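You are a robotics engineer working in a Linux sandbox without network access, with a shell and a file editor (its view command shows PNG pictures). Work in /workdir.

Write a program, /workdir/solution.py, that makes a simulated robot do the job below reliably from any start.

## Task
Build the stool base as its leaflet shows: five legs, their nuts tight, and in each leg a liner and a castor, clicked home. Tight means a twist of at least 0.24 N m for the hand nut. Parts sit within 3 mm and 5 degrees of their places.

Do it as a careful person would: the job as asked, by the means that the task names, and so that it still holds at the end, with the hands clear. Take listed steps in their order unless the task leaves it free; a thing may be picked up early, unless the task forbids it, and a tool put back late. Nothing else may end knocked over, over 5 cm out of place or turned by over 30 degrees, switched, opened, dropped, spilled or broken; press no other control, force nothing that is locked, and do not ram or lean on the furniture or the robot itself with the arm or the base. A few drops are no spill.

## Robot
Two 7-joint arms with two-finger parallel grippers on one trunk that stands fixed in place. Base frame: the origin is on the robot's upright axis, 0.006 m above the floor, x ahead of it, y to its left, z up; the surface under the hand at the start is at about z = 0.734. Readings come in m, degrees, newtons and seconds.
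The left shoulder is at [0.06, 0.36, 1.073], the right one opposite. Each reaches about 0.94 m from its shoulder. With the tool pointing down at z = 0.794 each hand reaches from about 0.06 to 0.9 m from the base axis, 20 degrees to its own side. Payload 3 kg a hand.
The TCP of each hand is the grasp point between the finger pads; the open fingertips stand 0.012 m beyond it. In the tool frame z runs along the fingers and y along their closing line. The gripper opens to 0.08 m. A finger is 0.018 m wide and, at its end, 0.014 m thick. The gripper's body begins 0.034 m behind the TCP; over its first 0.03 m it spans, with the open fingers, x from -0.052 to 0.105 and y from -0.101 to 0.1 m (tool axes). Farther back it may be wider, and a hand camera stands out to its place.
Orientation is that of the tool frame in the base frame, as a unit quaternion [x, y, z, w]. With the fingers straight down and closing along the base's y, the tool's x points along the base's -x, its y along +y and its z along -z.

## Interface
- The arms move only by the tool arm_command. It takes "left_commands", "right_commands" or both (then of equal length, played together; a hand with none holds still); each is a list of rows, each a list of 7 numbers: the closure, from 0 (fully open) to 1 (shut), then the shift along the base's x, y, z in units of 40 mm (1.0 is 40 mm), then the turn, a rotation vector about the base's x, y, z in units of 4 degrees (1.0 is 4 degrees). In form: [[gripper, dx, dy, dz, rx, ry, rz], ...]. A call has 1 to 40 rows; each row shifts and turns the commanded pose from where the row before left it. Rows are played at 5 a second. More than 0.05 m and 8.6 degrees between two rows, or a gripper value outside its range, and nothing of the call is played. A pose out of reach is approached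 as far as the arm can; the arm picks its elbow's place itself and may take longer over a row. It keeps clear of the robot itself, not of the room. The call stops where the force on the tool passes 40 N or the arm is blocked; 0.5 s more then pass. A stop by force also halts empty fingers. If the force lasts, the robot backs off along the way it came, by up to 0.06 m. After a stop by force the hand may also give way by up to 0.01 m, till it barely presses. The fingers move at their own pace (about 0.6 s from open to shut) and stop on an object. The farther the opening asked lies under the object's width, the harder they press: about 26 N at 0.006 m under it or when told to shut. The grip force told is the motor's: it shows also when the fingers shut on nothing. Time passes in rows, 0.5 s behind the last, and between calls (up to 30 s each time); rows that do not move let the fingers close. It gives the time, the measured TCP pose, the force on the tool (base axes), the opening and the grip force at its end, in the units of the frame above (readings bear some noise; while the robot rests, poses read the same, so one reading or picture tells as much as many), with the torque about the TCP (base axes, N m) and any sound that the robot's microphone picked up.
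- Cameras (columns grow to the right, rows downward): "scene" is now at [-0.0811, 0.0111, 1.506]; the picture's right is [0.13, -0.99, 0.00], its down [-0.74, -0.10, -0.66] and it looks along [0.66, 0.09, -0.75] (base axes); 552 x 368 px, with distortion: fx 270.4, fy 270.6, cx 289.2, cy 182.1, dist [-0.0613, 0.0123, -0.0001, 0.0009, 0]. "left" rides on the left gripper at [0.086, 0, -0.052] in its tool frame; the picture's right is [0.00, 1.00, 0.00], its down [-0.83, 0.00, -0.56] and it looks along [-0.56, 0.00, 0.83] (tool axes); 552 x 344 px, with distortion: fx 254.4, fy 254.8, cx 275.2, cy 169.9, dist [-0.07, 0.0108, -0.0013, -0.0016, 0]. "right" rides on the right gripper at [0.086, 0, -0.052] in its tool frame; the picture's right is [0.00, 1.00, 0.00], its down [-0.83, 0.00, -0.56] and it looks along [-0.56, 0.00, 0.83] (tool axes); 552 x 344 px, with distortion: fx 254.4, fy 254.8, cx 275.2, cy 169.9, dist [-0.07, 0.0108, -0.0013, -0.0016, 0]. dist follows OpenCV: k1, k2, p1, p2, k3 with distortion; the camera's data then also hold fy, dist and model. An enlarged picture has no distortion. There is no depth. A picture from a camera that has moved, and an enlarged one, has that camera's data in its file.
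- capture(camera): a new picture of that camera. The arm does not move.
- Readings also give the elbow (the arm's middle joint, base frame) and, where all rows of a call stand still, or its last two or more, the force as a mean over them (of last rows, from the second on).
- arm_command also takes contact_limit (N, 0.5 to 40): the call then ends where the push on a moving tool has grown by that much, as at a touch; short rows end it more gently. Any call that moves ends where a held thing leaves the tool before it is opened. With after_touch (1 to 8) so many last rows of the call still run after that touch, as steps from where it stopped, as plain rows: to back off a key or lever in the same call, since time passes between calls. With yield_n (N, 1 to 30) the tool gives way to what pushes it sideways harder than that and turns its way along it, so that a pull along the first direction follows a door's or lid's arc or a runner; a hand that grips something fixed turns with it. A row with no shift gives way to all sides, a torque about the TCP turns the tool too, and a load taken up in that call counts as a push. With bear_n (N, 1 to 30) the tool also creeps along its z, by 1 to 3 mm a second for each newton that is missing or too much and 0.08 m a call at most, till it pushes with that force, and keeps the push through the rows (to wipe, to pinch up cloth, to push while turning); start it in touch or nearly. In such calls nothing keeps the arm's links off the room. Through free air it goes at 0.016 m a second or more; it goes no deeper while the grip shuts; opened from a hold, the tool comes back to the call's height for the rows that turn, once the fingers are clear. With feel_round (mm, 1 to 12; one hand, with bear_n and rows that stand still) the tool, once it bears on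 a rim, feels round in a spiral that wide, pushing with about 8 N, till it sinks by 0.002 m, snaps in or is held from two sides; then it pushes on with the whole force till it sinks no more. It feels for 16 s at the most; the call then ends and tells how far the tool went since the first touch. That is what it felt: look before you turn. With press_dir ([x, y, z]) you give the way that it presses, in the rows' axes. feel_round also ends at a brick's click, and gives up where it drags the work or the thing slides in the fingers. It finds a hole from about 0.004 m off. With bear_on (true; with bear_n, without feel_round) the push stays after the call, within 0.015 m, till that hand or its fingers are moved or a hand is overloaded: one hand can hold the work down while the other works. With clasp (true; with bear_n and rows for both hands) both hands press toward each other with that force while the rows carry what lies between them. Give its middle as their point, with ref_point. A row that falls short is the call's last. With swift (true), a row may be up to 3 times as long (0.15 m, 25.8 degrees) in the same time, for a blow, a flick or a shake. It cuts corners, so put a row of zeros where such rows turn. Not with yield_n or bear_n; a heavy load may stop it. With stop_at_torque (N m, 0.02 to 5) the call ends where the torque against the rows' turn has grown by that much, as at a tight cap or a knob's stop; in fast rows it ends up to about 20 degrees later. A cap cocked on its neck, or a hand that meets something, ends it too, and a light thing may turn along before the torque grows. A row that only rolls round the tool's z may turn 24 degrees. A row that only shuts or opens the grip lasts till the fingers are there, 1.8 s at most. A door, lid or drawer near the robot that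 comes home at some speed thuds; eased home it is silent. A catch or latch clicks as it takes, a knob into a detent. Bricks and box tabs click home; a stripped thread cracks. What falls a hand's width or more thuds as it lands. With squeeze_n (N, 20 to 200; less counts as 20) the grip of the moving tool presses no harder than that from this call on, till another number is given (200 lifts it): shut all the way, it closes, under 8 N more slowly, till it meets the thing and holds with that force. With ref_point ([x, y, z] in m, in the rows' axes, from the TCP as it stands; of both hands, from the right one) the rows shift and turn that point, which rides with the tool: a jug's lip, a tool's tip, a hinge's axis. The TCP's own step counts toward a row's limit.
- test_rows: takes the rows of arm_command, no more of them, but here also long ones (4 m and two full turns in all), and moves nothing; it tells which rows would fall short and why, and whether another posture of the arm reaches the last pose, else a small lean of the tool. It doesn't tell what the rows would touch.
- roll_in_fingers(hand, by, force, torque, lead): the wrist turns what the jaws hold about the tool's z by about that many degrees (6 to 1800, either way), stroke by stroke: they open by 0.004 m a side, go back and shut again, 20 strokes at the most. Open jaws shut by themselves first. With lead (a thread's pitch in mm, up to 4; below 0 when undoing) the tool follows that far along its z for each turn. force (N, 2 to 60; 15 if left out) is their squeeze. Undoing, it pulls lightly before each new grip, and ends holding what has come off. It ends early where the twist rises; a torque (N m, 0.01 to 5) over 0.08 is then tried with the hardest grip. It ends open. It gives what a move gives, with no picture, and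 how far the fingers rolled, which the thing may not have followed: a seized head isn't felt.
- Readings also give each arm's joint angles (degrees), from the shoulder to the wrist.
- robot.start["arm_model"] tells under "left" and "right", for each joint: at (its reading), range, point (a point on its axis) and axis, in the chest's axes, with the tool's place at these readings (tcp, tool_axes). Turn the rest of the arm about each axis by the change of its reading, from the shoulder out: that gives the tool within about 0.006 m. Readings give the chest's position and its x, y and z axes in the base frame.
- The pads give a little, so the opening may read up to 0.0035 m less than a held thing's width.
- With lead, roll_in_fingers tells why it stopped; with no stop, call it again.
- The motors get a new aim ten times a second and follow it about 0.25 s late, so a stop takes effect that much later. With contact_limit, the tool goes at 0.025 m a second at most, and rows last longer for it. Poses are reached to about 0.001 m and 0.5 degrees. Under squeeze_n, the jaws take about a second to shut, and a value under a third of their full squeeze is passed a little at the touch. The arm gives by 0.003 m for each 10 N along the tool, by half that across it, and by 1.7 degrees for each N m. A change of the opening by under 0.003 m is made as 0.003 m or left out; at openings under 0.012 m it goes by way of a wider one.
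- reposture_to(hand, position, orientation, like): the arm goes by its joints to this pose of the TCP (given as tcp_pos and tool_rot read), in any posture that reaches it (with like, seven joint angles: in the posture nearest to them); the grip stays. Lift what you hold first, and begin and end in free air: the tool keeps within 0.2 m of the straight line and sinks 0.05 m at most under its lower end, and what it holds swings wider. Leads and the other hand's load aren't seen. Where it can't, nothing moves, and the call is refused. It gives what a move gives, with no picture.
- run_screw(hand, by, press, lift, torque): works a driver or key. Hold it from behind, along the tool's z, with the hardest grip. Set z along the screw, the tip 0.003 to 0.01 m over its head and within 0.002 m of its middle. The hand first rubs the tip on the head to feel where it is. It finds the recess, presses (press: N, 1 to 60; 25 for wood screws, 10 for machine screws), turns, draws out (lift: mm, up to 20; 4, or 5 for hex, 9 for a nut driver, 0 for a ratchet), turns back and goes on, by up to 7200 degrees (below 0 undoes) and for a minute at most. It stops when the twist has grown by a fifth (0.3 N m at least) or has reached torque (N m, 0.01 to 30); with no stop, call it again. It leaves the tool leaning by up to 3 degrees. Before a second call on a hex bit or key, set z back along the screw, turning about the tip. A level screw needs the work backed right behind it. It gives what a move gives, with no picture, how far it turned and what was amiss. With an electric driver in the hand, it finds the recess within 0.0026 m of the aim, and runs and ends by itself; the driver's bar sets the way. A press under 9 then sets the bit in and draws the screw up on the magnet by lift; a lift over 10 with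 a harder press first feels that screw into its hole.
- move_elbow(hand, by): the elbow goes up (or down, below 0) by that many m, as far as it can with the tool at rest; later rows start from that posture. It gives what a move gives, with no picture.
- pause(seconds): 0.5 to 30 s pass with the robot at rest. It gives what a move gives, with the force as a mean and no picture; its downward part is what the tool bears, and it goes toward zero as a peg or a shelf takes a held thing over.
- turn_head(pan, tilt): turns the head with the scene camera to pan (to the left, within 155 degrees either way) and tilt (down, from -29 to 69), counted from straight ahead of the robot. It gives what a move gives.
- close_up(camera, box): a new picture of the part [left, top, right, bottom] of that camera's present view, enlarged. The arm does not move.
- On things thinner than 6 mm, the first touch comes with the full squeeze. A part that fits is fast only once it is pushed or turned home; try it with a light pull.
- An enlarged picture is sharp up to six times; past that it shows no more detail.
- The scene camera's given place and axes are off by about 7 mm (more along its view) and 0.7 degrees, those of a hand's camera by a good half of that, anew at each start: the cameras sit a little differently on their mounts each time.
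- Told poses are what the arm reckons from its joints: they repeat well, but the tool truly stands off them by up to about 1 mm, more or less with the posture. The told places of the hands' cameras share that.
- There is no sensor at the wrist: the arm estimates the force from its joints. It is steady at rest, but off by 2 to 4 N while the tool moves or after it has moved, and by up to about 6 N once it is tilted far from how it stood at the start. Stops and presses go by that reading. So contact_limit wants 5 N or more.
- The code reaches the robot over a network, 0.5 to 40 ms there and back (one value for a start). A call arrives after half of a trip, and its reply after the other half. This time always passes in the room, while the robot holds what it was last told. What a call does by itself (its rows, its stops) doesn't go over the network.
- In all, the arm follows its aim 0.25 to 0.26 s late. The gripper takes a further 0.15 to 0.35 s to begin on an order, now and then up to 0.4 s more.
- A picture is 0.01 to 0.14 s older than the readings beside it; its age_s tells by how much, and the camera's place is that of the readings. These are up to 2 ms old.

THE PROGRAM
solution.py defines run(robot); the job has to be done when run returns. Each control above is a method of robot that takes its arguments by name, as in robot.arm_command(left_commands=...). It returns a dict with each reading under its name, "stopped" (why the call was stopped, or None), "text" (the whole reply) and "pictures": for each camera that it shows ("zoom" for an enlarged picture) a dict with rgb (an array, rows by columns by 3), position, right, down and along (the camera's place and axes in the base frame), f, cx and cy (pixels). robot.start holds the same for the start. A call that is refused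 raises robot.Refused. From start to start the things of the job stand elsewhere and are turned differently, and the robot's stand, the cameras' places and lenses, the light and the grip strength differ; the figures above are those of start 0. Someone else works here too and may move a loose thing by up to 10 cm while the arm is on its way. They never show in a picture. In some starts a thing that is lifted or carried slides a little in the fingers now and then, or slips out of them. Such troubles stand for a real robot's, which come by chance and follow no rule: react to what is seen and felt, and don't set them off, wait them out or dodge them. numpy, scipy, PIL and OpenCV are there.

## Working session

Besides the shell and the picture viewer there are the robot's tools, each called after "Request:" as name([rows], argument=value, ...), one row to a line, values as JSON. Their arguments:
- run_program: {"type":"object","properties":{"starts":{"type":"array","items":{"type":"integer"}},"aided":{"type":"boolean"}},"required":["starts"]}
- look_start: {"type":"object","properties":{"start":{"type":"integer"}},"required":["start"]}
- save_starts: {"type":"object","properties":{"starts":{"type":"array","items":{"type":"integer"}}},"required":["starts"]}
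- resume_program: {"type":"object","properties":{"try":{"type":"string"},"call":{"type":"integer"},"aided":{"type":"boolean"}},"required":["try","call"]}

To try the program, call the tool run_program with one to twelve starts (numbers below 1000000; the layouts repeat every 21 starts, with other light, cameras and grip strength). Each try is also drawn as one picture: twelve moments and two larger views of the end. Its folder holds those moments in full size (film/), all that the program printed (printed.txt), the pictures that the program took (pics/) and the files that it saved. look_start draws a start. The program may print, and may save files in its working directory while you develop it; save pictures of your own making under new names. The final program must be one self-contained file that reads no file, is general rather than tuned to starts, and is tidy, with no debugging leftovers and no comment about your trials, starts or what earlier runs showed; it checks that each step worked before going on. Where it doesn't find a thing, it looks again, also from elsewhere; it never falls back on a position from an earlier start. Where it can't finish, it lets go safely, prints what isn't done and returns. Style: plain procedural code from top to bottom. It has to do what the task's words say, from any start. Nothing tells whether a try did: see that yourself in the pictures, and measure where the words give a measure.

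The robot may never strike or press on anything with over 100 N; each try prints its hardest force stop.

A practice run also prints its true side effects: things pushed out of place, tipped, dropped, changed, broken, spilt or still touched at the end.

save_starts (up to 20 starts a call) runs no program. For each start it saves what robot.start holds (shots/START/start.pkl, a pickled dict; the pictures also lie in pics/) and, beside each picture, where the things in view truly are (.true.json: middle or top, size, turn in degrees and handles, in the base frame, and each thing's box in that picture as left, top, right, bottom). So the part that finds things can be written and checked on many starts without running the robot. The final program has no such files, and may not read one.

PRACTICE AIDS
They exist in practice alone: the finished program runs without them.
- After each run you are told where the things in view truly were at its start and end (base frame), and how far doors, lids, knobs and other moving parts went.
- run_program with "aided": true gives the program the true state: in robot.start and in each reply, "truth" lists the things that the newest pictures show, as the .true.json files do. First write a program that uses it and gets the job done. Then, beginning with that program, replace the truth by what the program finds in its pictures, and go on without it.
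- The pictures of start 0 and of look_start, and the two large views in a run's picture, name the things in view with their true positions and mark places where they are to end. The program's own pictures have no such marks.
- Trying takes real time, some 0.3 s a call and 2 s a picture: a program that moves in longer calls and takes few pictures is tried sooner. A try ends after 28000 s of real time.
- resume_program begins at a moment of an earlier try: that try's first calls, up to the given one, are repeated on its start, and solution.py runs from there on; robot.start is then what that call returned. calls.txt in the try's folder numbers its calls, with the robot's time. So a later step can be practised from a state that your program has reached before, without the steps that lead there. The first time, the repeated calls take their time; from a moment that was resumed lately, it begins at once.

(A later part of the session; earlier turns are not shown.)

View /tmp/a.png

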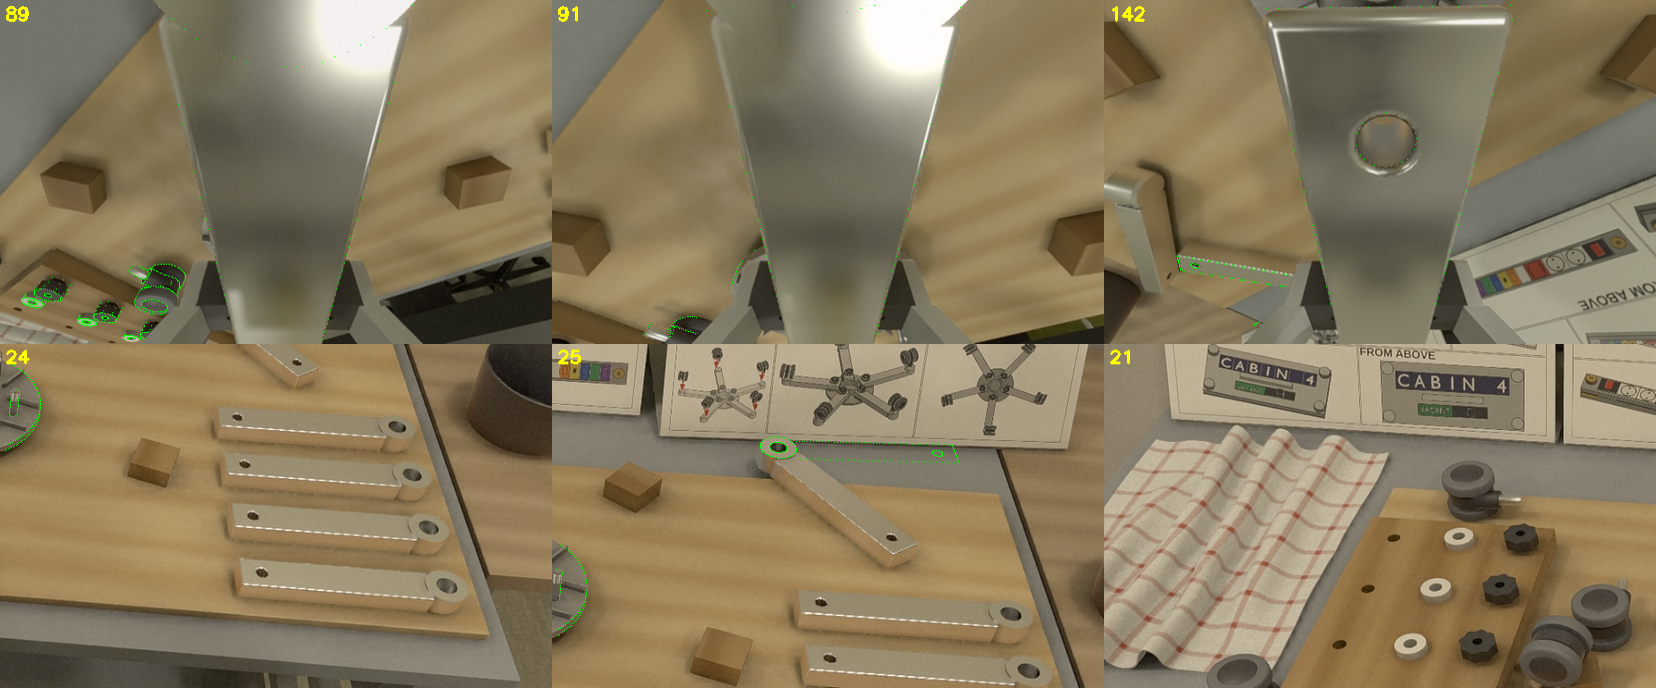

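```bash
cd /workdir/src; wc -l *.py; cat s1_shapes.py s2_vision.py
```

```text
  260 s1_shapes.py
  149 s2_vision.py
  128 s3_search.py
  190 s4_arm.py
   48 s5_seats.py
  165 s6_survey.py
  180 s7_plan.py
  269 s8_skills.py
   50 s9_run.py
 1439 total
"""Builds the stool base: five legs, then five hand nuts, five liners and five castors.

The hub and the parts are found by fitting their shapes to the edges in the pictures. For each
seat the program looks over the table, plans a grasp that suits both the part and the seat (by way
of a free spot where no single grasp does), measures the part in the hand, and feels it home.

Poses are 4 x 4 matrices in the base frame, lengths are in m and angles in degrees.
"""
from functools import lru_cache
from itertools import product

import cv2
import numpy as np
from numpy.linalg import inv, norm
from scipy.spatial.transform import Rotation

HANDS = ("left", "right")
STEPS = ("leg", "nut", "liner", "castor")
UP = np.array([0.0, 0.0, 1.0])

READINGS = {}   # the robot's latest readings
ARMS = {}       # for each hand: its kinematics, its commanded pose and what it holds
CAMERAS = {}    # for each camera: its lens, its mount and the error of that mount
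THINGS = []     # all that lies on the table: kind, pose and, once fitted, the number of its seat
FAILED = []     # tool poses at which something went wrong; later plans shun them


# ---------------------------------------------------------------- geometry

def frame(x=0.0, y=0.0, z=0.0, roll=0.0, pitch=0.0, yaw=0.0):
    pose = np.eye(4)
    pose[:3, :3] = Rotation.from_euler("xyz", [roll, pitch, yaw], degrees=True).as_matrix()
    pose[:3, 3] = x, y, z
    return pose


def shifted(pose, shift):
    pose = pose.copy()
    pose[..., :3, 3] += shift
    return pose


def moved(pose, twist):
    """The pose shifted by twist[:3] and turned about its origin by twist[3:] (radians)."""
    pose = shifted(pose, twist[:3])
    pose[:3, :3] = Rotation.from_rotvec(twist[3:]).as_matrix() @ pose[:3, :3]
    return pose


def twist_to(start, end):
    turn = Rotation.from_matrix(end[..., :3, :3] @ np.swapaxes(start[..., :3, :3], -1, -2))
    return np.concatenate([end[..., :3, 3] - start[..., :3, 3], turn.as_rotvec()], -1)


def apply(pose, points):
    points = np.asarray(points, float)
    origin = pose[..., None, :3, 3] if points.ndim > 1 else pose[..., :3, 3]
    return points @ np.swapaxes(pose[..., :3, :3], -1, -2) + origin


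def unit(vectors):
    return vectors / np.maximum(norm(vectors, axis=-1, keepdims=True), 1e-12)


def heading(vector):
    return np.degrees(np.arctan2(vector[..., 1], vector[..., 0]))


def box(pose, x, y, z):
    return pose, (x / 2, y / 2, z / 2, 0, 0)


def rod(pose, radius, length, bevel=0.0):
    return pose, (radius, radius, length / 2, 1, bevel)


def pack(solids):
    """Boxes and rods as two arrays: frames, and rows of (half sizes, is round, bevel)."""
    return np.array([s[0] for s in solids]).reshape(-1, 4, 4), np.array([s[1] for s in solids]).reshape(-1, 5)


def placed(pose, solids):
    return [(pose @ place, size) for place, size in solids]


def distance(points, solids, limit=0.03):
    """How far each point is from the nearest solid, up to the limit; below zero inside."""
    flat = points.reshape(-1, 3)
    nearest, low, high = np.full(len(flat), limit), flat.min(0), flat.max(0)
    for place, (x, y, z, is_round, bevel) in solids:
        span = np.abs(place[:3, :3]) @ (x, y, z) + limit
        if (place[:3, 3] + span < low).any() or (place[:3, 3] - span > high).any():
            continue
        near = np.flatnonzero(flat[:, 2] < place[2, 3] + span[2])
        local = np.abs((flat[near] - place[:3, 3]) @ place[:3, :3]).T
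        if is_round:
            over = np.array([np.hypot(local[0], local[1]) - x, local[2] - z]) + bevel
        else:
            over = local - [[x], [y], [z]]
        nearest[near] = np.minimum(nearest[near], norm(over.clip(0), axis=0) + over.max(0).clip(None, 0) - bevel)
    return nearest.reshape(points.shape[:-1])


def hidden(points, eye, solids, grow):
    """Which points the solids, grown by that much, hide from the eye."""
    frames, sizes = pack(solids)
    half = (sizes[:, :3] - 0.3 * sizes[:, 4:] + grow)[:, None]
    start = (points - frames[:, None, :3, 3]) @ frames[:, :3, :3]
    ray = (eye - points) @ frames[:, :3, :3] + 1e-12
    enter = ((-np.sign(ray) * half - start) / ray).max(-1)
    leave = ((np.sign(ray) * half - start) / ray).min(-1)
    flat = (ray[..., :2] ** 2).sum(-1)
    middle = -(start * ray)[..., :2].sum(-1) / flat
    chord = middle ** 2 - ((start[..., :2] ** 2).sum(-1) - half[..., 0] ** 2) / flat
    chord = np.where(sizes[:, 3:4] > 0, np.sqrt(np.maximum(chord, 0)), np.inf)
    return (np.maximum(enter, middle - chord).clip(0, 1) < np.minimum(leave, middle + chord).clip(0, 1)).any(0)


def circle(pose, radius, pitch=0.002):
    """Points and tangents along a circle."""
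    angle = np.linspace(0, 2 * np.pi, max(12, int(2 * np.pi * radius / pitch)), endpoint=False)
    radial = np.c_[np.cos(angle), np.sin(angle), 0 * angle]
    return np.c_[apply(pose, radius * radial), np.cross(UP, radial) @ pose[:3, :3].T]


def line(a, b, pitch=0.002):
    """Points and tangents along a straight edge."""
    count = max(1, int(norm(b - a) / pitch))
    return np.c_[a + (b - a) * (np.arange(count)[:, None] + 0.5) / count, np.tile(unit(b - a), (count, 1))]


def sharp_edges(solids, pitch):
    edges = [np.zeros((0, 6))]
    for place, (x, y, z, is_round, bevel) in solids:
        if not is_round:
            corners = apply(place, list(product((-x, x), (-y, y), (-z, z))))
            edges += [line(corners[i], corners[i | b], pitch) for i in range(8) for b in (1, 2, 4) if not i & b]
        elif not bevel:
            edges += [circle(place @ frame(z=end), x, pitch) for end in (-z, z)]
    return np.vstack(edges)


def skin(solids, pitch):
    """Points spread over the surfaces of the solids."""
    points = []
    for place, (x, y, z, is_round, _) in solids:
        grid = np.array(list(product(*(np.linspace(-1, 1, int(2 * h / pitch) + 2 + is_round) for h in (x, y, z)))))
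        grid = grid[np.abs(grid).max(1) == 1]
        if is_round:
            grid[:, :2] = unit(grid[:, :2]) * np.abs(grid[:, :2]).max(1, keepdims=True)
        points.append(apply(place, grid * (x, y, z)))
    return np.vstack(points)


# ---------------------------------------------------------------- the kit

def shape(solids, marks=(), pitch=0.002, plain=True, **facts):
    """A thing's solids and its edges: those of the solids (if plain) and the marks, such as holes."""
    drawn = solids if plain else []
    return dict(solids=solids, rods=[s for s in drawn if s[1][3]], pitch=pitch,
                edges=np.vstack([sharp_edges(drawn, pitch), *marks]), **facts)


def leg_edges():
    """The top's edges only: the sides mirror the board and hardly show."""
    corners = np.array([(64, 15.3, 9), (-98, 15.3, 9), (-98, -15.3, 9), (64, -15.3, 9)]) / 1000
    return [line(a, b, pitch) for a, b, pitch in zip(corners, corners[1:], (0.003, 0.0015, 0.003))] + [
        circle(frame(0.08, 0, 0.012), 0.0179, 0.0015), circle(frame(0.08, 0, 0.012), 0.0087, 0.001),
        circle(frame(-0.08, 0, 0.009), 0.0049, 0.001)]


def nut_edges():
    rim = [apply(frame(yaw=22.5 * i), (0.0139 if i % 2 else 0.0161, 0, 0)) for i in range(17)]
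    edges = [line(corner - 0.0085 * UP, corner + 0.0085 * UP, 0.005) for corner in rim[:16:2]]
    for z in (-0.0085, 0.0085):
        edges += [line(a + z * UP, b + z * UP) for a, b in zip(rim, rim[1:])] + [circle(frame(z=z), 0.0041, 0.001)]
    return edges


def pad_edges():
    """Where the dark pads of the open fingers end, in the tool frame."""
    ends = np.array([[(9, 49.2, -3), (9, 49.2, 8)], [(9, 40, 9.8), (9, 48, 9.8)], [(7, 49.2, -4.5), (-7, 49.2, -4.5)]])
    return [line(*(pair * (0.001, side, 0.001)), 0.0001) for pair in ends for side in (-0.001, 0.001)]


# The jig's and the hub's origins lie on the hub's axis in the board's top, x away from the robot.
SPOKES = [frame(yaw=180 + 72 * k) for k in range(5)]
TABLE_Z = -0.012

# For the parts: the nose is the point that enters first, and it is home so deep below the seat's mouth.
# Rest is the origin's usual height over what it lies on, shade the range of its brightness against
# its surroundings, and least the score that a fit of it has to reach.
SHAPES = {
    "jig": shape(
        [box(frame(-0.015, -0.02, -0.006), 0.45, 0.92, 0.012), box(frame(-0.051, 0.3425, 0.012), 0.362, 0.175, 0.024)]
        + [box(spoke @ frame(0.205, 0, 0.012), 0.04, 0.04, 0.024) for spoke in SPOKES], pitch=0.008),
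    "hub": shape(
        [rod(frame(z=0.02), 0.0798, 0.008), rod(frame(z=0.0341), 0.031, 0.0202)]
        + [rod(spoke @ frame(0.055, 0, 0.042), 0.004, 0.036, 0.001) for spoke in SPOKES],
        [circle(frame(z=0.0442), 0.0246)], radius=0.085, grain=0.003),
    "pads": shape([], pad_edges(), radius=0.06),
    "leg": shape(
        [box(frame(-0.0155, 0, -0.0015), 0.166, 0.032, 0.021), rod(frame(0.08), 0.0183, 0.024)], leg_edges(),
        plain=False, radius=0.1, grain=0.0025, nose=(-0.08, 0, -0.012), depth=0.036,
        rest=0.012, shade=(0, 9), least=0.4),
    "nut": shape(
        [rod(frame(), 0.0139, 0.017)], nut_edges(), plain=False,
        radius=0.018, grain=0.0016, nose=(0, 0, -0.0085), depth=0.0065, rest=0.0085, shade=(0, 0.8), least=0.42),
    "liner": shape(
        [rod(frame(), 0.013, 0.008), rod(frame(z=-0.012), 0.008, 0.016)],
        [circle(frame(z=z), 0.0056, 0.001) for z in (0.004, -0.02)],
        pitch=0.001, radius=0.021, grain=0.0016, nose=(0, 0, -0.02), depth=0.016,
        rest=0.006, shade=(0.95, 9), least=0.6),
    "castor": shape(
        [rod(frame(y=y, roll=90), 0.025, 0.013, 0.0028) for y in (-0.0157, 0.0157)]
        + [rod(frame(roll=90), 0.0214, 0.0154), rod(frame(-0.013, 0, -0.0155), 0.0092, 0.031),
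           rod(frame(-0.013, 0, -0.0414), 0.0052, 0.0208, 0.001)],
        [circle(frame(y=y, roll=90), 0.0159) for y in (-0.0224, 0.0224)],
        radius=0.055, grain=0.002, nose=(-0.013, 0, -0.0518), depth=0.0208, rest=0.025, shade=(0, 0.8), least=0.35),
}


def hand_solids(opening):
    """The gripper in its tool frame: the two fingers' tips and shafts, then body, camera and wrist."""
    sides = (-1, 1)
    return ([box(frame(0, s * (opening / 2 + 0.007), 0.002), 0.018, 0.014, 0.02) for s in sides]
            + [box(frame(0, s * (opening / 2 + 0.0135), -0.019, roll=s * 25), 0.02, 0.014, 0.032) for s in sides]
            + [box(frame(z=-0.044), 0.044, 0.202, 0.02), box(frame(z=-0.08), 0.064, 0.202, 0.052),
               box(frame(-0.0415, 0, -0.063), 0.023, 0.034, 0.038),
               box(frame(0.093, 0, -0.065, pitch=-34), 0.025, 0.042, 0.027),
               box(frame(0.058, 0, -0.085, pitch=-15), 0.06, 0.03, 0.02),
               rod(frame(z=-0.18), 0.046, 0.15), rod(frame(z=-0.13), 0.08, 0.04)])


def solids_of(things):
    return [solid for thing in things for solid in placed(thing["pose"], SHAPES[thing["kind"]]["solids"])]


def obstacles(*spared):
    """The solids of the room (table, leaflets, side bench) and of all things but these."""
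    room = [box(frame(z=TABLE_Z - 0.1), 2, 3, 0.2), box(frame(0.42, 0, 0.1), 0.2, 3, 0.36),
            box(frame(0, -0.85, 0), 0.8, 0.6, 0.24)]
    return placed(the("jig")["pose"], room) + solids_of(others(*spared))


def others(*things):
    return [thing for thing in THINGS if not any(thing is t for t in things)]


def the(kind, seat=None):
    return next((t for t in THINGS if t["kind"] == kind and t.get("seat") == seat), None)


def loose(*kinds):
    return [t for t in THINGS if t["kind"] in kinds and t.get("seat") is None]


def spot(thing):
    return thing["pose"][:3, 3]


# ---------------------------------------------------------------- pictures and edges

def camera_pose(picture):
    pose = frame(*picture["position"])
    pose[:3, :3] = Rotation.from_matrix(np.array([picture[k] for k in ("right", "down", "along")]).T).as_matrix()
    return pose


def boost(colours):
    """The gain that makes an edge in the shade count about as much as one in the light."""
    return 8 / np.sqrt(np.maximum(colours.mean(-1), 0) + 8)


def make_view(camera, picture, screens=()):
    """An enlarged picture made ready for fitting. Screens are solids that stand in its way."""
    image = cv2.GaussianBlur(picture["rgb"].astype(np.float32), (0, 0), 0.9)
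    noise = np.median(norm(image[1:] - image[:-1], axis=2) * boost(image[1:]))
    return dict(camera=camera, told=camera_pose(picture), image=image, noise=noise, f=picture["f"],
                centre=np.array([picture["cx"], picture["cy"]]), screens=list(screens))


def eye_of(view):
    return view["told"] @ CAMERAS[view["camera"]]["error"]


def project(view, points):
    local = apply(inv(eye_of(view)), points)
    return view["f"] * local[..., :2] / np.maximum(local[..., 2:], 1e-3) + view["centre"]


def rays(view, pixels):
    return unit(np.c_[(pixels - view["centre"]) / view["f"], np.ones(len(pixels))]) @ eye_of(view)[:3, :3].T


def on_level(view, pixels, z):
    eye, ray = eye_of(view)[:3, 3], rays(view, pixels)
    return eye + ray * (z - eye[2]) / np.minimum(ray[:, 2:], -1e-3)


def in_picture(view, pixels, margin=4):
    return ((pixels > margin) & (pixels < np.array(view["image"].shape[1::-1]) - 1 - margin)).all(-1)


def outline(kind, eye):
    """Points and tangents of the edges that a thing shows to an eye, both in its own frame."""
    model = SHAPES[kind]
    edges = [model["edges"]]
    for place, (radius, _, half, _, bevel) in model["rods"]:
        middle, axis = place[:3, 3], place[:3, 2] * (half - bevel)
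        side = unit(np.cross(axis, eye - middle)) * radius
        for sign in (-1, 1):
            edges.append(line(middle + sign * side - axis, middle + sign * side + axis, model["pitch"]))
            if bevel:
                rim = circle(shifted(place, sign * axis), radius - bevel, model["pitch"])
                out = unit(np.cross(rim[:, 3:], eye - rim[:, :3]))
                out *= np.sign((out * (rim[:, :3] - middle - sign * axis)).sum(1, keepdims=True))
                rim[:, :3] += bevel * out
                edges.append(rim[sign * out @ place[:3, 2] > -0.02])
    edges = np.vstack(edges)
    return edges[~hidden(edges[:, :3], eye, model["solids"], -0.0001)]


def visible_edges(view, thing, screens):
    pose, eye = thing["pose"], eye_of(view)[:3, 3]
    edges = outline(thing["kind"], apply(inv(pose), eye))
    points, tangents = apply(pose, edges[:, :3]), edges[:, 3:] @ pose[:3, :3].T
    keep = in_picture(view, project(view, points)) & (np.abs((tangents * unit(points - eye)).sum(1)) < 0.95)
    keep[keep] = ~hidden(points[keep], eye, screens, 0.001)
    return points[keep], tangents[keep]


def match_edges(view, points, tangents, reach):
    """Looks for each model edge within reach across it. Gives directions, gaps along them and weights."""
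    eye = eye_of(view)[:3, 3]
    pixels = project(view, points)
    along = unit(project(view, points + 1e-4 * tangents) - pixels)
    across = along[:, ::-1] * (-1, 1)
    normals = unit(np.cross(points - eye, tangents))
    gain = ((project(view, points + 1e-4 * normals) - pixels) * across).sum(1) / 1e-4
    span = max(2.0, np.ceil(reach * np.median(np.abs(gain))))
    offsets = np.arange(-span - 1, span + 1.1, 0.5)
    grid = pixels[:, None] + across[:, None] * offsets[:, None]
    strips = [cv2.remap(view["image"], (grid + slide * along[:, None]).astype(np.float32), None, cv2.INTER_CUBIC,
                        borderMode=cv2.BORDER_REPLICATE) for slide in (-2, 0, 2)]
    profile = sum(strips) / 3
    slope = norm(profile[:, 2:] - profile[:, :-2], axis=2)
    before, here, after = slope[:, :-2], slope[:, 1:-1], slope[:, 2:]
    skew = norm(strips[2] - strips[0], axis=2)[:, 2:-2] / (4 * here + 1e-3)
    strength = np.maximum(here * boost(profile[:, 2:-2]) - 1.5 * view["noise"], 0)
    strength = strength / (strength + 2) * (here >= before) * (here >= after) / (1 + (skew / (0.15 + 60 * reach)) ** 4)
    best = np.arange(len(points)), (strength * np.exp(-(offsets[2:-2] / span) ** 2)).argmax(1)
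    peak = 0.25 * (before - after)[best] / np.minimum((before - 2 * here + after)[best], -1e-6)
    return normals, (offsets[2:-2][best[1]] + peak.clip(-0.5, 0.5)) / gain, strength[best], 1 / np.abs(gain)


def screens_for(view, thing, things):
    """The solids that may hide some of the thing in this view."""
    solids = solids_of([t for t in things if t is not thing])
    frames, sizes = pack(solids)
    sight = unit(spot(thing) - eye_of(view)[:3, 3])
    off = norm(np.cross(frames[:, :3, 3] - spot(thing), sight), axis=1) - norm(sizes[:, :3], axis=1)
    return view["screens"] + [s for s, o in zip(solids, off) if o < SHAPES[thing["kind"]].get("radius", 1)]


def fit(things, views, slack, around, reaches=(0.004, 0.003, 0.002, 0.001, 0.001), axes=np.eye(3), calibrate=()):
    """Moves the things till their edges lie on those in the views; the things around may hide them.

    Slack is how far each may be off at first: shifts and turns, along and about the axes. The mounts
    of the cameras in calibrate are fitted too. Each thing gets a score, the share of its edges found,
    and the number of edge points seen.
    """
    first = [thing["pose"] for thing in things]
    size = 6 * (len(things) + len(calibrate))
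    prior = np.diag(np.tile([0.005] * 3 + [0.01] * 3, size // 6) ** -2.0)
    for i, off in enumerate(np.broadcast_to(slack, (len(things), 6))):
        scale = np.kron(np.eye(2), axes) / np.r_[off[:3], np.radians(off[3:])]
        prior[6 * i:6 * i + 6, 6 * i:6 * i + 6] = scale @ scale.T
    screens = [[screens_for(view, thing, around) for view in views] for thing in things]
    for reach in reaches:
        rows = [np.zeros((0, size + 4))]
        for (i, thing), (j, view) in product(enumerate(things), enumerate(views)):
            points, tangents = visible_edges(view, thing, screens[i][j])
            if len(points) < 8 or thing.get("only_in", view) is not view:
                continue
            normals, gaps, strength, pixel = match_edges(view, points, tangents, reach)
            slopes = np.zeros((len(points), size // 6, 6))
            slopes[:, i] = np.c_[normals, np.cross(points - spot(thing), normals)]
            if view["camera"] in calibrate:
                eye = eye_of(view)
                slopes[:, len(things) + calibrate.index(view["camera"])] = -np.c_[
                    normals @ eye[:3, :3], np.cross(points - eye[:3, 3], normals) @ eye[:3, :3]]
            blur = np.hypot(0.4 * pixel, 0.0002)
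            rows.append(np.c_[slopes.reshape(-1, size), gaps, strength, blur, np.full(len(points), i)])
        rows = np.vstack(rows)
        slopes, (gaps, strength, blur, owner) = rows[:, :size], rows[:, size:].T
        drift = np.concatenate([twist_to(a, thing["pose"]) for a, thing in zip(first, things)]
                               + [twist_to(np.eye(4), CAMERAS[camera]["error"]) for camera in calibrate])
        step = np.zeros(size)
        for _ in range(6):
            weight = strength / (2 * blur) ** 2 / (1 + ((gaps - slopes @ step) / np.maximum(reach / 4, blur)) ** 2)
            step = np.linalg.solve((slopes.T * weight) @ slopes + prior, slopes.T @ (weight * gaps) - prior @ drift)
        found = strength * np.exp(-((gaps - slopes @ step) / (2.2 * blur)) ** 2)
        for i, (thing, twist) in enumerate(zip(things, step.reshape(-1, 6))):
            seen = np.sum(owner == i)
            thing.update(pose=moved(thing["pose"], twist), seen=seen, score=found[owner == i].sum() / (seen + 5))
        for camera, twist in zip(calibrate, step.reshape(-1, 6)[len(things):]):
            CAMERAS[camera]["error"] = CAMERAS[camera]["error"] @ moved(np.eye(4), twist)
```

```bash
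cd /workdir/src; cat s3_search.py s4_arm.py
```

```text
# ---------------------------------------------------------------- finding things in pictures

@lru_cache(maxsize=None)
def attitudes(kind, thorough):
    """The ways a thing may lie: the usual ones, or all."""
    if kind == "hub":
        angles = product([0], [0], range(-36, 36, 2))
    elif kind == "leg":
        angles = product((-22, 0, 22) if thorough else [0], (-12, 0, 12) if thorough else [0], range(0, 360, 3))
    elif kind == "castor" and thorough:
        angles = [(roll, pitch, yaw) for pitch in np.arange(-90, 91, 22.5) for yaw in range(0, 360, 15)
                  for roll in np.linspace(0, 360, max(1, 4 * round(4 * np.cos(np.radians(pitch)))), endpoint=False)]
    elif kind == "castor":
        angles = product((-90, 0, 90), [0], range(0, 360, 20))
    else:
        angles = [(0, 0, 0), (0, 0, 15), (0, 0, 30), (180, 0, 0),
                  *product([0], (25, 50, 75, 100) if thorough else [80], range(0, 360, 20))]
    return np.array([frame(0, 0, 0, *a) for a in angles])


@lru_cache(maxsize=None)
def template(kind, direction):
    edges = outline(kind, unit(np.array(direction, float)))
    return edges[np.linspace(0, len(edges) - 1, 90).astype(int)]


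def flatten(view, plane, cells, grain):
    """The view projected on the xy plane of that pose, so many cells to each side of its origin."""
    x, y = np.mgrid[-cells:cells + 1, -cells:cells + 1] * grain
    pixels = project(view, apply(plane, np.stack([x, y, 0 * x], -1)))
    blur = 0.4 * grain * view["f"] / norm(plane[:3, 3] - eye_of(view)[:3, 3])
    image = cv2.GaussianBlur(view["image"], (0, 0), blur)
    flat = cv2.remap(image, pixels.astype(np.float32), None, cv2.INTER_LINEAR, borderMode=cv2.BORDER_REPLICATE)
    return flat, in_picture(view, pixels)


def search(kind, view, plane, extent, turns):
    """Slides the thing's outline over a plane. Gives the match for each turn and cell, and the cells' places."""
    grain, eye = SHAPES[kind]["grain"], eye_of(view)[:3, 3]
    toward = np.rint(7 * unit(eye - plane[:3, 3]) @ turns[:, :3, :3]).astype(int)
    edges = np.array([template(kind, tuple(direction)) for direction in toward])
    poses, eye = inv(plane) @ shifted(turns, plane[:3, 3]), apply(inv(plane), eye)
    a, b = (apply(poses, edges[..., :3] + step * edges[..., 3:]) - eye for step in (0, 1e-4))
    a, b = (eye[:2] - p[..., :2] * eye[2] / p[..., 2:] for p in (a, b))
    offsets, slants = np.rint(a / grain).astype(int), np.rint(heading(b - a) / 22.5).astype(int) % 8
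    cells, rim = int(extent / grain), np.abs(offsets).max()
    image, inside = flatten(view, plane, cells + rim, grain)
    dx, dy = np.gradient(image, axis=(0, 1)) * boost(image)[..., None]
    slope = np.array([norm(dy * np.cos(t) - dx * np.sin(t), axis=2) for t in np.radians(22.5 * np.arange(8))])
    maps = np.maximum(slope - np.roll(slope, 4, 0), 0) / (slope.max(0) + 4) * inside
    windows = np.lib.stride_tricks.sliding_window_view(maps.astype(np.float32), (2 * cells + 1,) * 2, (1, 2))
    match = np.array([windows[s, o[:, 0] + rim, o[:, 1] + rim].mean(0) for s, o in zip(slants, offsets)])
    x, y = np.mgrid[-cells:cells + 1, -cells:cells + 1] * grain
    return match, apply(plane, np.stack([x, y, 0 * x], -1))


def facing(view, point):
    sight = unit(eye_of(view)[:3, 3] - point)
    return frame(*point, pitch=np.degrees(np.arccos(sight[2])), yaw=heading(sight))


def evidence(thing):
    return (thing["score"] - 0.2) * thing["seen"]


def locate(kind, view, near, extent, around, turns=None, tries=6, slack=(0.01, 0.01, 0.01, 10, 10, 10)):
    """The best fit of such a thing near a point."""
    turns = attitudes(kind, True) if turns is None else turns
    plane = frame(*near) if kind in ("hub", "leg") else facing(view, near)
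    match, places = search(kind, view, plane, extent, turns)
    match, guesses = match.reshape(len(turns), -1), []
    best = match.max(1)
    while len(guesses) < tries and best.max() >= 0:
        i = best.argmax()
        guesses.append(dict(kind=kind, pose=shifted(turns[i], places.reshape(-1, 3)[match[i].argmax()])))
        best[norm(turns - turns[i], axis=(1, 2)) < 0.6] = -1
        fit(guesses[-1:], [view], slack, around, (0.004, 0.003, 0.002, 0.0015))
    thing = max(guesses, key=evidence)
    fit([thing], [view], slack, around, (0.002, 0.0015, 0.001))
    return thing


def sweep_stem(castor, views, around, solids):
    """The wheels look alike all round, so the stem is tried at every angle about their axle that has room."""
    poses = castor["pose"] @ np.array([frame(pitch=pitch, yaw=yaw) for pitch in range(0, 360, 6) for yaw in (0, 180)])
    room = distance(apply(poses, SHAPES["castor"]["nose"]), solids, 0.0)
    guesses = [dict(castor, pose=pose) for pose in poses[room == room.max()]]
    for reaches in (0.003,), (0.002, 0.001, 0.001):
        for guess in guesses:
            fit([guess], views, (0.001, 0.001, 0.001, 1, 4, 1), around, reaches, guess["pose"][:3, :3])
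        guesses = sorted(guesses, key=evidence)[-12:]
    castor.update(guesses[-1])


def tone(view, point):
    """How bright it is round the point against the whole view, and how red against blue."""
    points = skin([box(frame(*point), *[0.014] * 3)], 0.007)
    pixels = project(view, points).astype(np.float32)[None]
    colour = np.median(cv2.remap(view["image"], pixels, None, cv2.INTER_LINEAR)[0], axis=0) + 1
    return colour.mean() / np.median(view["image"][::4, ::4].mean(2)), colour[0] / colour[2]


def find_hub(view, near, extent, turns):
    return max((locate("hub", view, near + z * UP, extent, [], turns, 1, (0.02, 0.02, 0.02, 0.01, 0.01, 5))
                for z in (-0.024, -0.012, 0, 0.012, 0.024)), key=evidence)


def fit_cameras(hub_views, other_views, pads):
    """Fits the hub, the jig and the cameras' mounts: first to where each view shows the hub, then to all edges."""
    hub, jig, cameras = the("hub"), the("jig"), tuple(CAMERAS)
    turns = np.array([frame(yaw=heading(hub["pose"][:3, 0]) + turn) for turn in range(-12, 13, 2)])
    sightings = [find_hub(view, spot(hub), 0.06, turns) for view in hub_views]
    rows, places = [0.1 * np.eye(12)[3:]], [np.zeros(9)]
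    for view, seen in zip(hub_views, sightings):
        row = np.eye(3, 12) - np.kron(np.eye(4)[1 + cameras.index(view["camera"])], view["told"][:3, :3])
        rows.append(row * (seen["score"] > 0.45))
        places.append(spot(seen) * (seen["score"] > 0.45))
    solution = np.linalg.lstsq(np.vstack(rows), np.concatenate(places), rcond=None)[0].reshape(4, 3)
    hub["pose"] = frame(*solution[0], yaw=np.median([heading(seen["pose"][:3, 0]) for seen in sightings]))
    jig["pose"] = hub["pose"]
    for camera, shift in zip(cameras, solution[1:]):
        CAMERAS[camera]["error"] = frame(*shift)
    level, fixed = (0.01, 0.01, 0.01, 0.01, 0.01, 3), (1e-5, 1e-5, 1e-5, 0.01, 0.01, 0.01)
    fit([hub], hub_views, level, [], calibrate=cameras)
    fit([hub, jig, *pads], hub_views + other_views, [level] * 2 + [fixed] * len(pads), THINGS,
        (0.007, 0.005, 0.004, 0.003, 0.002, 0.001, 0.001), calibrate=cameras)


# ---------------------------------------------------------------- the arms

class Setback(Exception):
    """A step did not work; the job goes on from a fresh look."""


def note(reply):
    """Keeps the readings, counts the clicks heard and lets what is held follow its hand."""
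    heard = [text for text in reply["text"].splitlines() if text.startswith("heard")]
    READINGS.update(reply, clicks=READINGS.get("clicks", 0) + any("snap" in text or "click" in text for text in heard))
    for hand, arm in ARMS.items():
        if arm.get("load"):
            arm["load"]["pose"] = tool(hand) @ arm["hold"]
    return reply


def tool(hand):
    pose = frame(*READINGS[hand + "_tcp_pos"])
    pose[:3, :3] = Rotation.from_quat(READINGS[hand + "_tool_rot"]).as_matrix()
    return pose


def joints(hand):
    return np.array(READINGS[hand + "_joint angles"], float)


def opening(hand):
    return READINGS[hand + "_opening"]


def read_start(start):
    note(start)
    CAMERAS["scene"] = dict(lens=start["pictures"]["scene"], error=np.eye(4))
    for hand in HANDS:
        arm = ARMS[hand] = {key: np.array(value, float) for key, value in start["arm_model"][hand].items()}
        arm["point"] += start["chest position"]
        arm["rest"] = frame(*arm["tcp"] + start["chest position"])
        arm["rest"][:3, :3] = Rotation.from_matrix(arm["tool_axes"].T).as_matrix()
        arm.update(aim=tool(hand), closure=0.0, load=None, parked=False)
        lens = start["pictures"][hand]
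        CAMERAS[hand] = dict(lens=lens, error=np.eye(4), mount=inv(tool(hand)) @ camera_pose(lens))


def forward(hand, angles):
    """The tool's poses and the arm's Jacobians (a row for each joint) at these postures."""
    arm = ARMS[hand]
    poses, points, axes = np.tile(np.eye(4), (len(angles), 1, 1)), [], []
    for axis, point, turn in zip(unit(arm["axis"]), arm["point"], np.radians(angles - arm["at"]).T[..., None, None]):
        points.append(apply(poses, point))
        axes.append(poses[:, :3, :3] @ axis)
        skew = np.cross(np.eye(3), axis)
        poses[:, :3, :3] = poses[:, :3, :3] @ (np.eye(3) + np.sin(turn) * skew + (1 - np.cos(turn)) * (skew @ skew))
        poses[:, :3, 3] = points[-1] - poses[:, :3, :3] @ point
    poses, points, axes = poses @ arm["rest"], np.stack(points, 1), np.stack(axes, 1)
    return poses, np.concatenate([np.cross(axes, poses[:, None, :3, 3] - points), axes], 2)


def postures(hand, targets):
    """Elbow-up joint angles for tool poses, and how strained they are: infinitely, if out of reach."""
    arm = ARMS[hand]
    low, high = np.array([[-120, -60, -80, 30, -140, -20, -999], [120, 95, 80, 158, 140, 140, 999]])
    angles = np.tile([0.0, 25, 0, 110, 0, 50, -45], (len(targets), 1))
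    angles[:, 0] = heading(apply(targets, (0, 0, -0.2)) - arm["point"][0]) * arm["axis"][0, 2]
    poses, jacobians = forward(hand, angles)
    angles[:, 6] += np.degrees((twist_to(poses, targets) * jacobians[:, 6])[:, 3:].sum(1))
    weights, swivel = np.array([1, 1, 1, 0.25, 0.25, 0.25, 0.02]), np.tile(np.eye(7)[:, 2:3], (len(targets), 1, 1))
    for _ in range(25):
        poses, jacobians = forward(hand, angles)
        error = np.c_[twist_to(poses, targets), -np.radians(angles[:, 2])] * weights
        slopes = np.concatenate([jacobians, swivel], 2) * weights
        normal = slopes @ slopes.swapaxes(1, 2) + (1e-5 + 0.2 * (error ** 2).sum(1))[:, None, None] * np.eye(7)
        angles = (angles + np.degrees(np.linalg.solve(normal, slopes @ error[..., None])[..., 0])).clip(low, high)
    angles[:, 6] = (angles[:, 6] + 225) % 360 - 225
    beyond = np.c_[(55 - angles[:, 3]) / 15, (angles[:, 3] - 145) / 12, (20 - angles[:, 5]) / 25,
                   (np.abs(angles[:, 4]) - 50) / 70, (np.abs(angles[:, 6] + 45) - 135) / 20]
    reached = (norm(error[:, :6], axis=1) < 0.0005) & (np.abs(angles[:, 6] + 45) < 159)
    return angles, np.where(reached, (beyond.clip(0) ** 2).sum(1), np.inf)


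def upright(x=0.0, y=0.0, z=0.0, yaw=0.0):
    """The tool pointing down; at yaw 0 its camera is on the robot's side."""
    return frame(x, y, z, pitch=180, yaw=yaw)


def play(robot, hand, steps, **options):
    """Plays twists as rows and keeps track of the commanded pose."""
    arm = ARMS[hand]
    rows = [np.r_[arm["closure"], step[:3] / 0.04, np.degrees(step[3:]) / 4].tolist() for step in steps]
    reply = note(robot.arm_command(**{hand + "_commands": rows}, **options))
    for step in steps:
        arm["aim"] = moved(arm["aim"], step)
    if reply["stopped"] or "out of reach" in reply["text"]:
        arm["aim"] = tool(hand)
    return reply


def glide(robot, hand, target, stride=0.015, **options):
    """Goes straight to the pose. Tells whether it got there without being stopped."""
    twist = twist_to(ARMS[hand]["aim"], target)
    count = min(40, 1 + int(max(norm(twist[:3]) / stride, np.degrees(norm(twist[3:])) / 5)))
    return not play(robot, hand, [twist / count] * count, **options)["stopped"]


def trim(robot, hand, target):
    """Takes out what the arm's friction has left of a move through free air."""
    for _ in range(4):
        error = twist_to(tool(hand), target)
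        if norm(error[:3] * (1, 1, 0.5)) < 0.0003 or norm(error[:3]) > 0.005:
            break
        play(robot, hand, [error * (0.8, 0.8, 0.8, 0.5, 0.5, 0.5)])


def jaws(robot, hand, width, **options):
    ARMS[hand]["closure"] = float(np.clip(1 - width / 0.08, 0, 1))
    play(robot, hand, [np.zeros(6)], **options)


def swing(robot, hand, angles, splits=2):
    """Goes to the posture by the joints; a way that is refused is gone in halves."""
    pose = forward(hand, angles[None])[0][0]
    try:
        reply = note(robot.reposture_to(hand=hand, position=pose[:3, 3].tolist(), like=angles.tolist(),
                                        orientation=Rotation.from_matrix(pose[:3, :3]).as_quat().tolist()))
    except robot.Refused as refusal:
        if not splits:
            raise Setback(f"the {hand} arm has no way there ({refusal})")
        for stop in (joints(hand) + angles) / 2, angles:
            swing(robot, hand, stop, splits - 1)
        return
    ARMS[hand]["aim"] = tool(hand) if reply["stopped"] else pose
    if reply["stopped"]:
        raise Setback(f"the {hand} arm was stopped on its way")


def travel(robot, hand, target):
    """Takes the hand and its load through free air to the pose, by way of raised postures where needed."""
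    arm = ARMS[hand]
    (end,), (strain,) = postures(hand, target[None])
    if strain == np.inf:
        raise Setback(f"a pose is out of the {hand} arm's reach")
    start, route, widest = joints(hand), [end], -1
    points = skin(hand_solids(opening(hand)), 0.015)
    if arm["load"]:
        points = np.vstack([points, skin(placed(arm["hold"], SHAPES[arm["load"]["kind"]]["solids"]), 0.008)])
    routes = [route]
    for lift in np.outer((8, 16, 26), np.eye(7)[1]):
        routes += [[(start + end) / 2 - lift, end], [start - lift, end], [end - lift, end],
                   [start - lift, end - lift, end]]
    for stops in sorted(routes, key=len) if the("jig") else []:
        path = np.vstack([np.linspace(a, b, 30) for a, b in zip([start] + stops, stops)])
        poses = forward(hand, path)[0]
        gaps = distance(apply(poses, points), obstacles(arm["load"]), 0.04).min(1)
        gone = np.minimum(np.abs(path - start).max(1), np.abs(path - end).max(1))
        spare = (gaps - np.minimum(0.03, min(gaps[0], gaps[-1], 0.012) - 0.001 + 0.001 * gone)).min()
        if spare > widest:
            route, widest = stops, spare
        if spare >= 0:
            break
    arm["parked"] = False
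    for stop in route:
        swing(robot, hand, stop)


def park(robot, *hands):
    """Takes these arms out of the way and out of the head's sight."""
    for hand in hands:
        if not ARMS[hand]["parked"]:
            yaw = -42 if hand == "right" else 42
            travel(robot, hand, upright(0.35, np.copysign(0.62, yaw), 1.1, yaw))
            ARMS[hand]["parked"] = True


def take_turn(robot, hand):
    park(robot, *(other for other in HANDS if other != hand))


def look(robot, camera, point, radius):
    """An enlarged view of a ball of that radius."""
    lens = CAMERAS[camera]["lens"]
    told = camera_pose(lens) if camera == "scene" else tool(camera) @ CAMERAS[camera]["mount"]
    local = apply(inv(told @ CAMERAS[camera]["error"]), point)
    slant, size = local[:2] / local[2], np.array(lens["rgb"].shape[1::-1])
    middle = lens["f"] * slant * (1 + lens["dist"][0] * slant @ slant) + (lens["cx"], lens["cy"])
    half = size / 2 * np.clip(2 * radius * lens["f"] * norm(local) / local[2] ** 2 / size[1], 1 / 6, 1)
    middle = middle.clip(half, size - half)
    reply = robot.close_up(camera=camera, box=np.rint(np.r_[middle - half, middle + half]).astype(int).tolist())
    screens = [] if camera == "scene" else placed(tool(camera), hand_solids(opening(camera))[:5])
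    return make_view(camera, reply["pictures"]["zoom"], screens)
```

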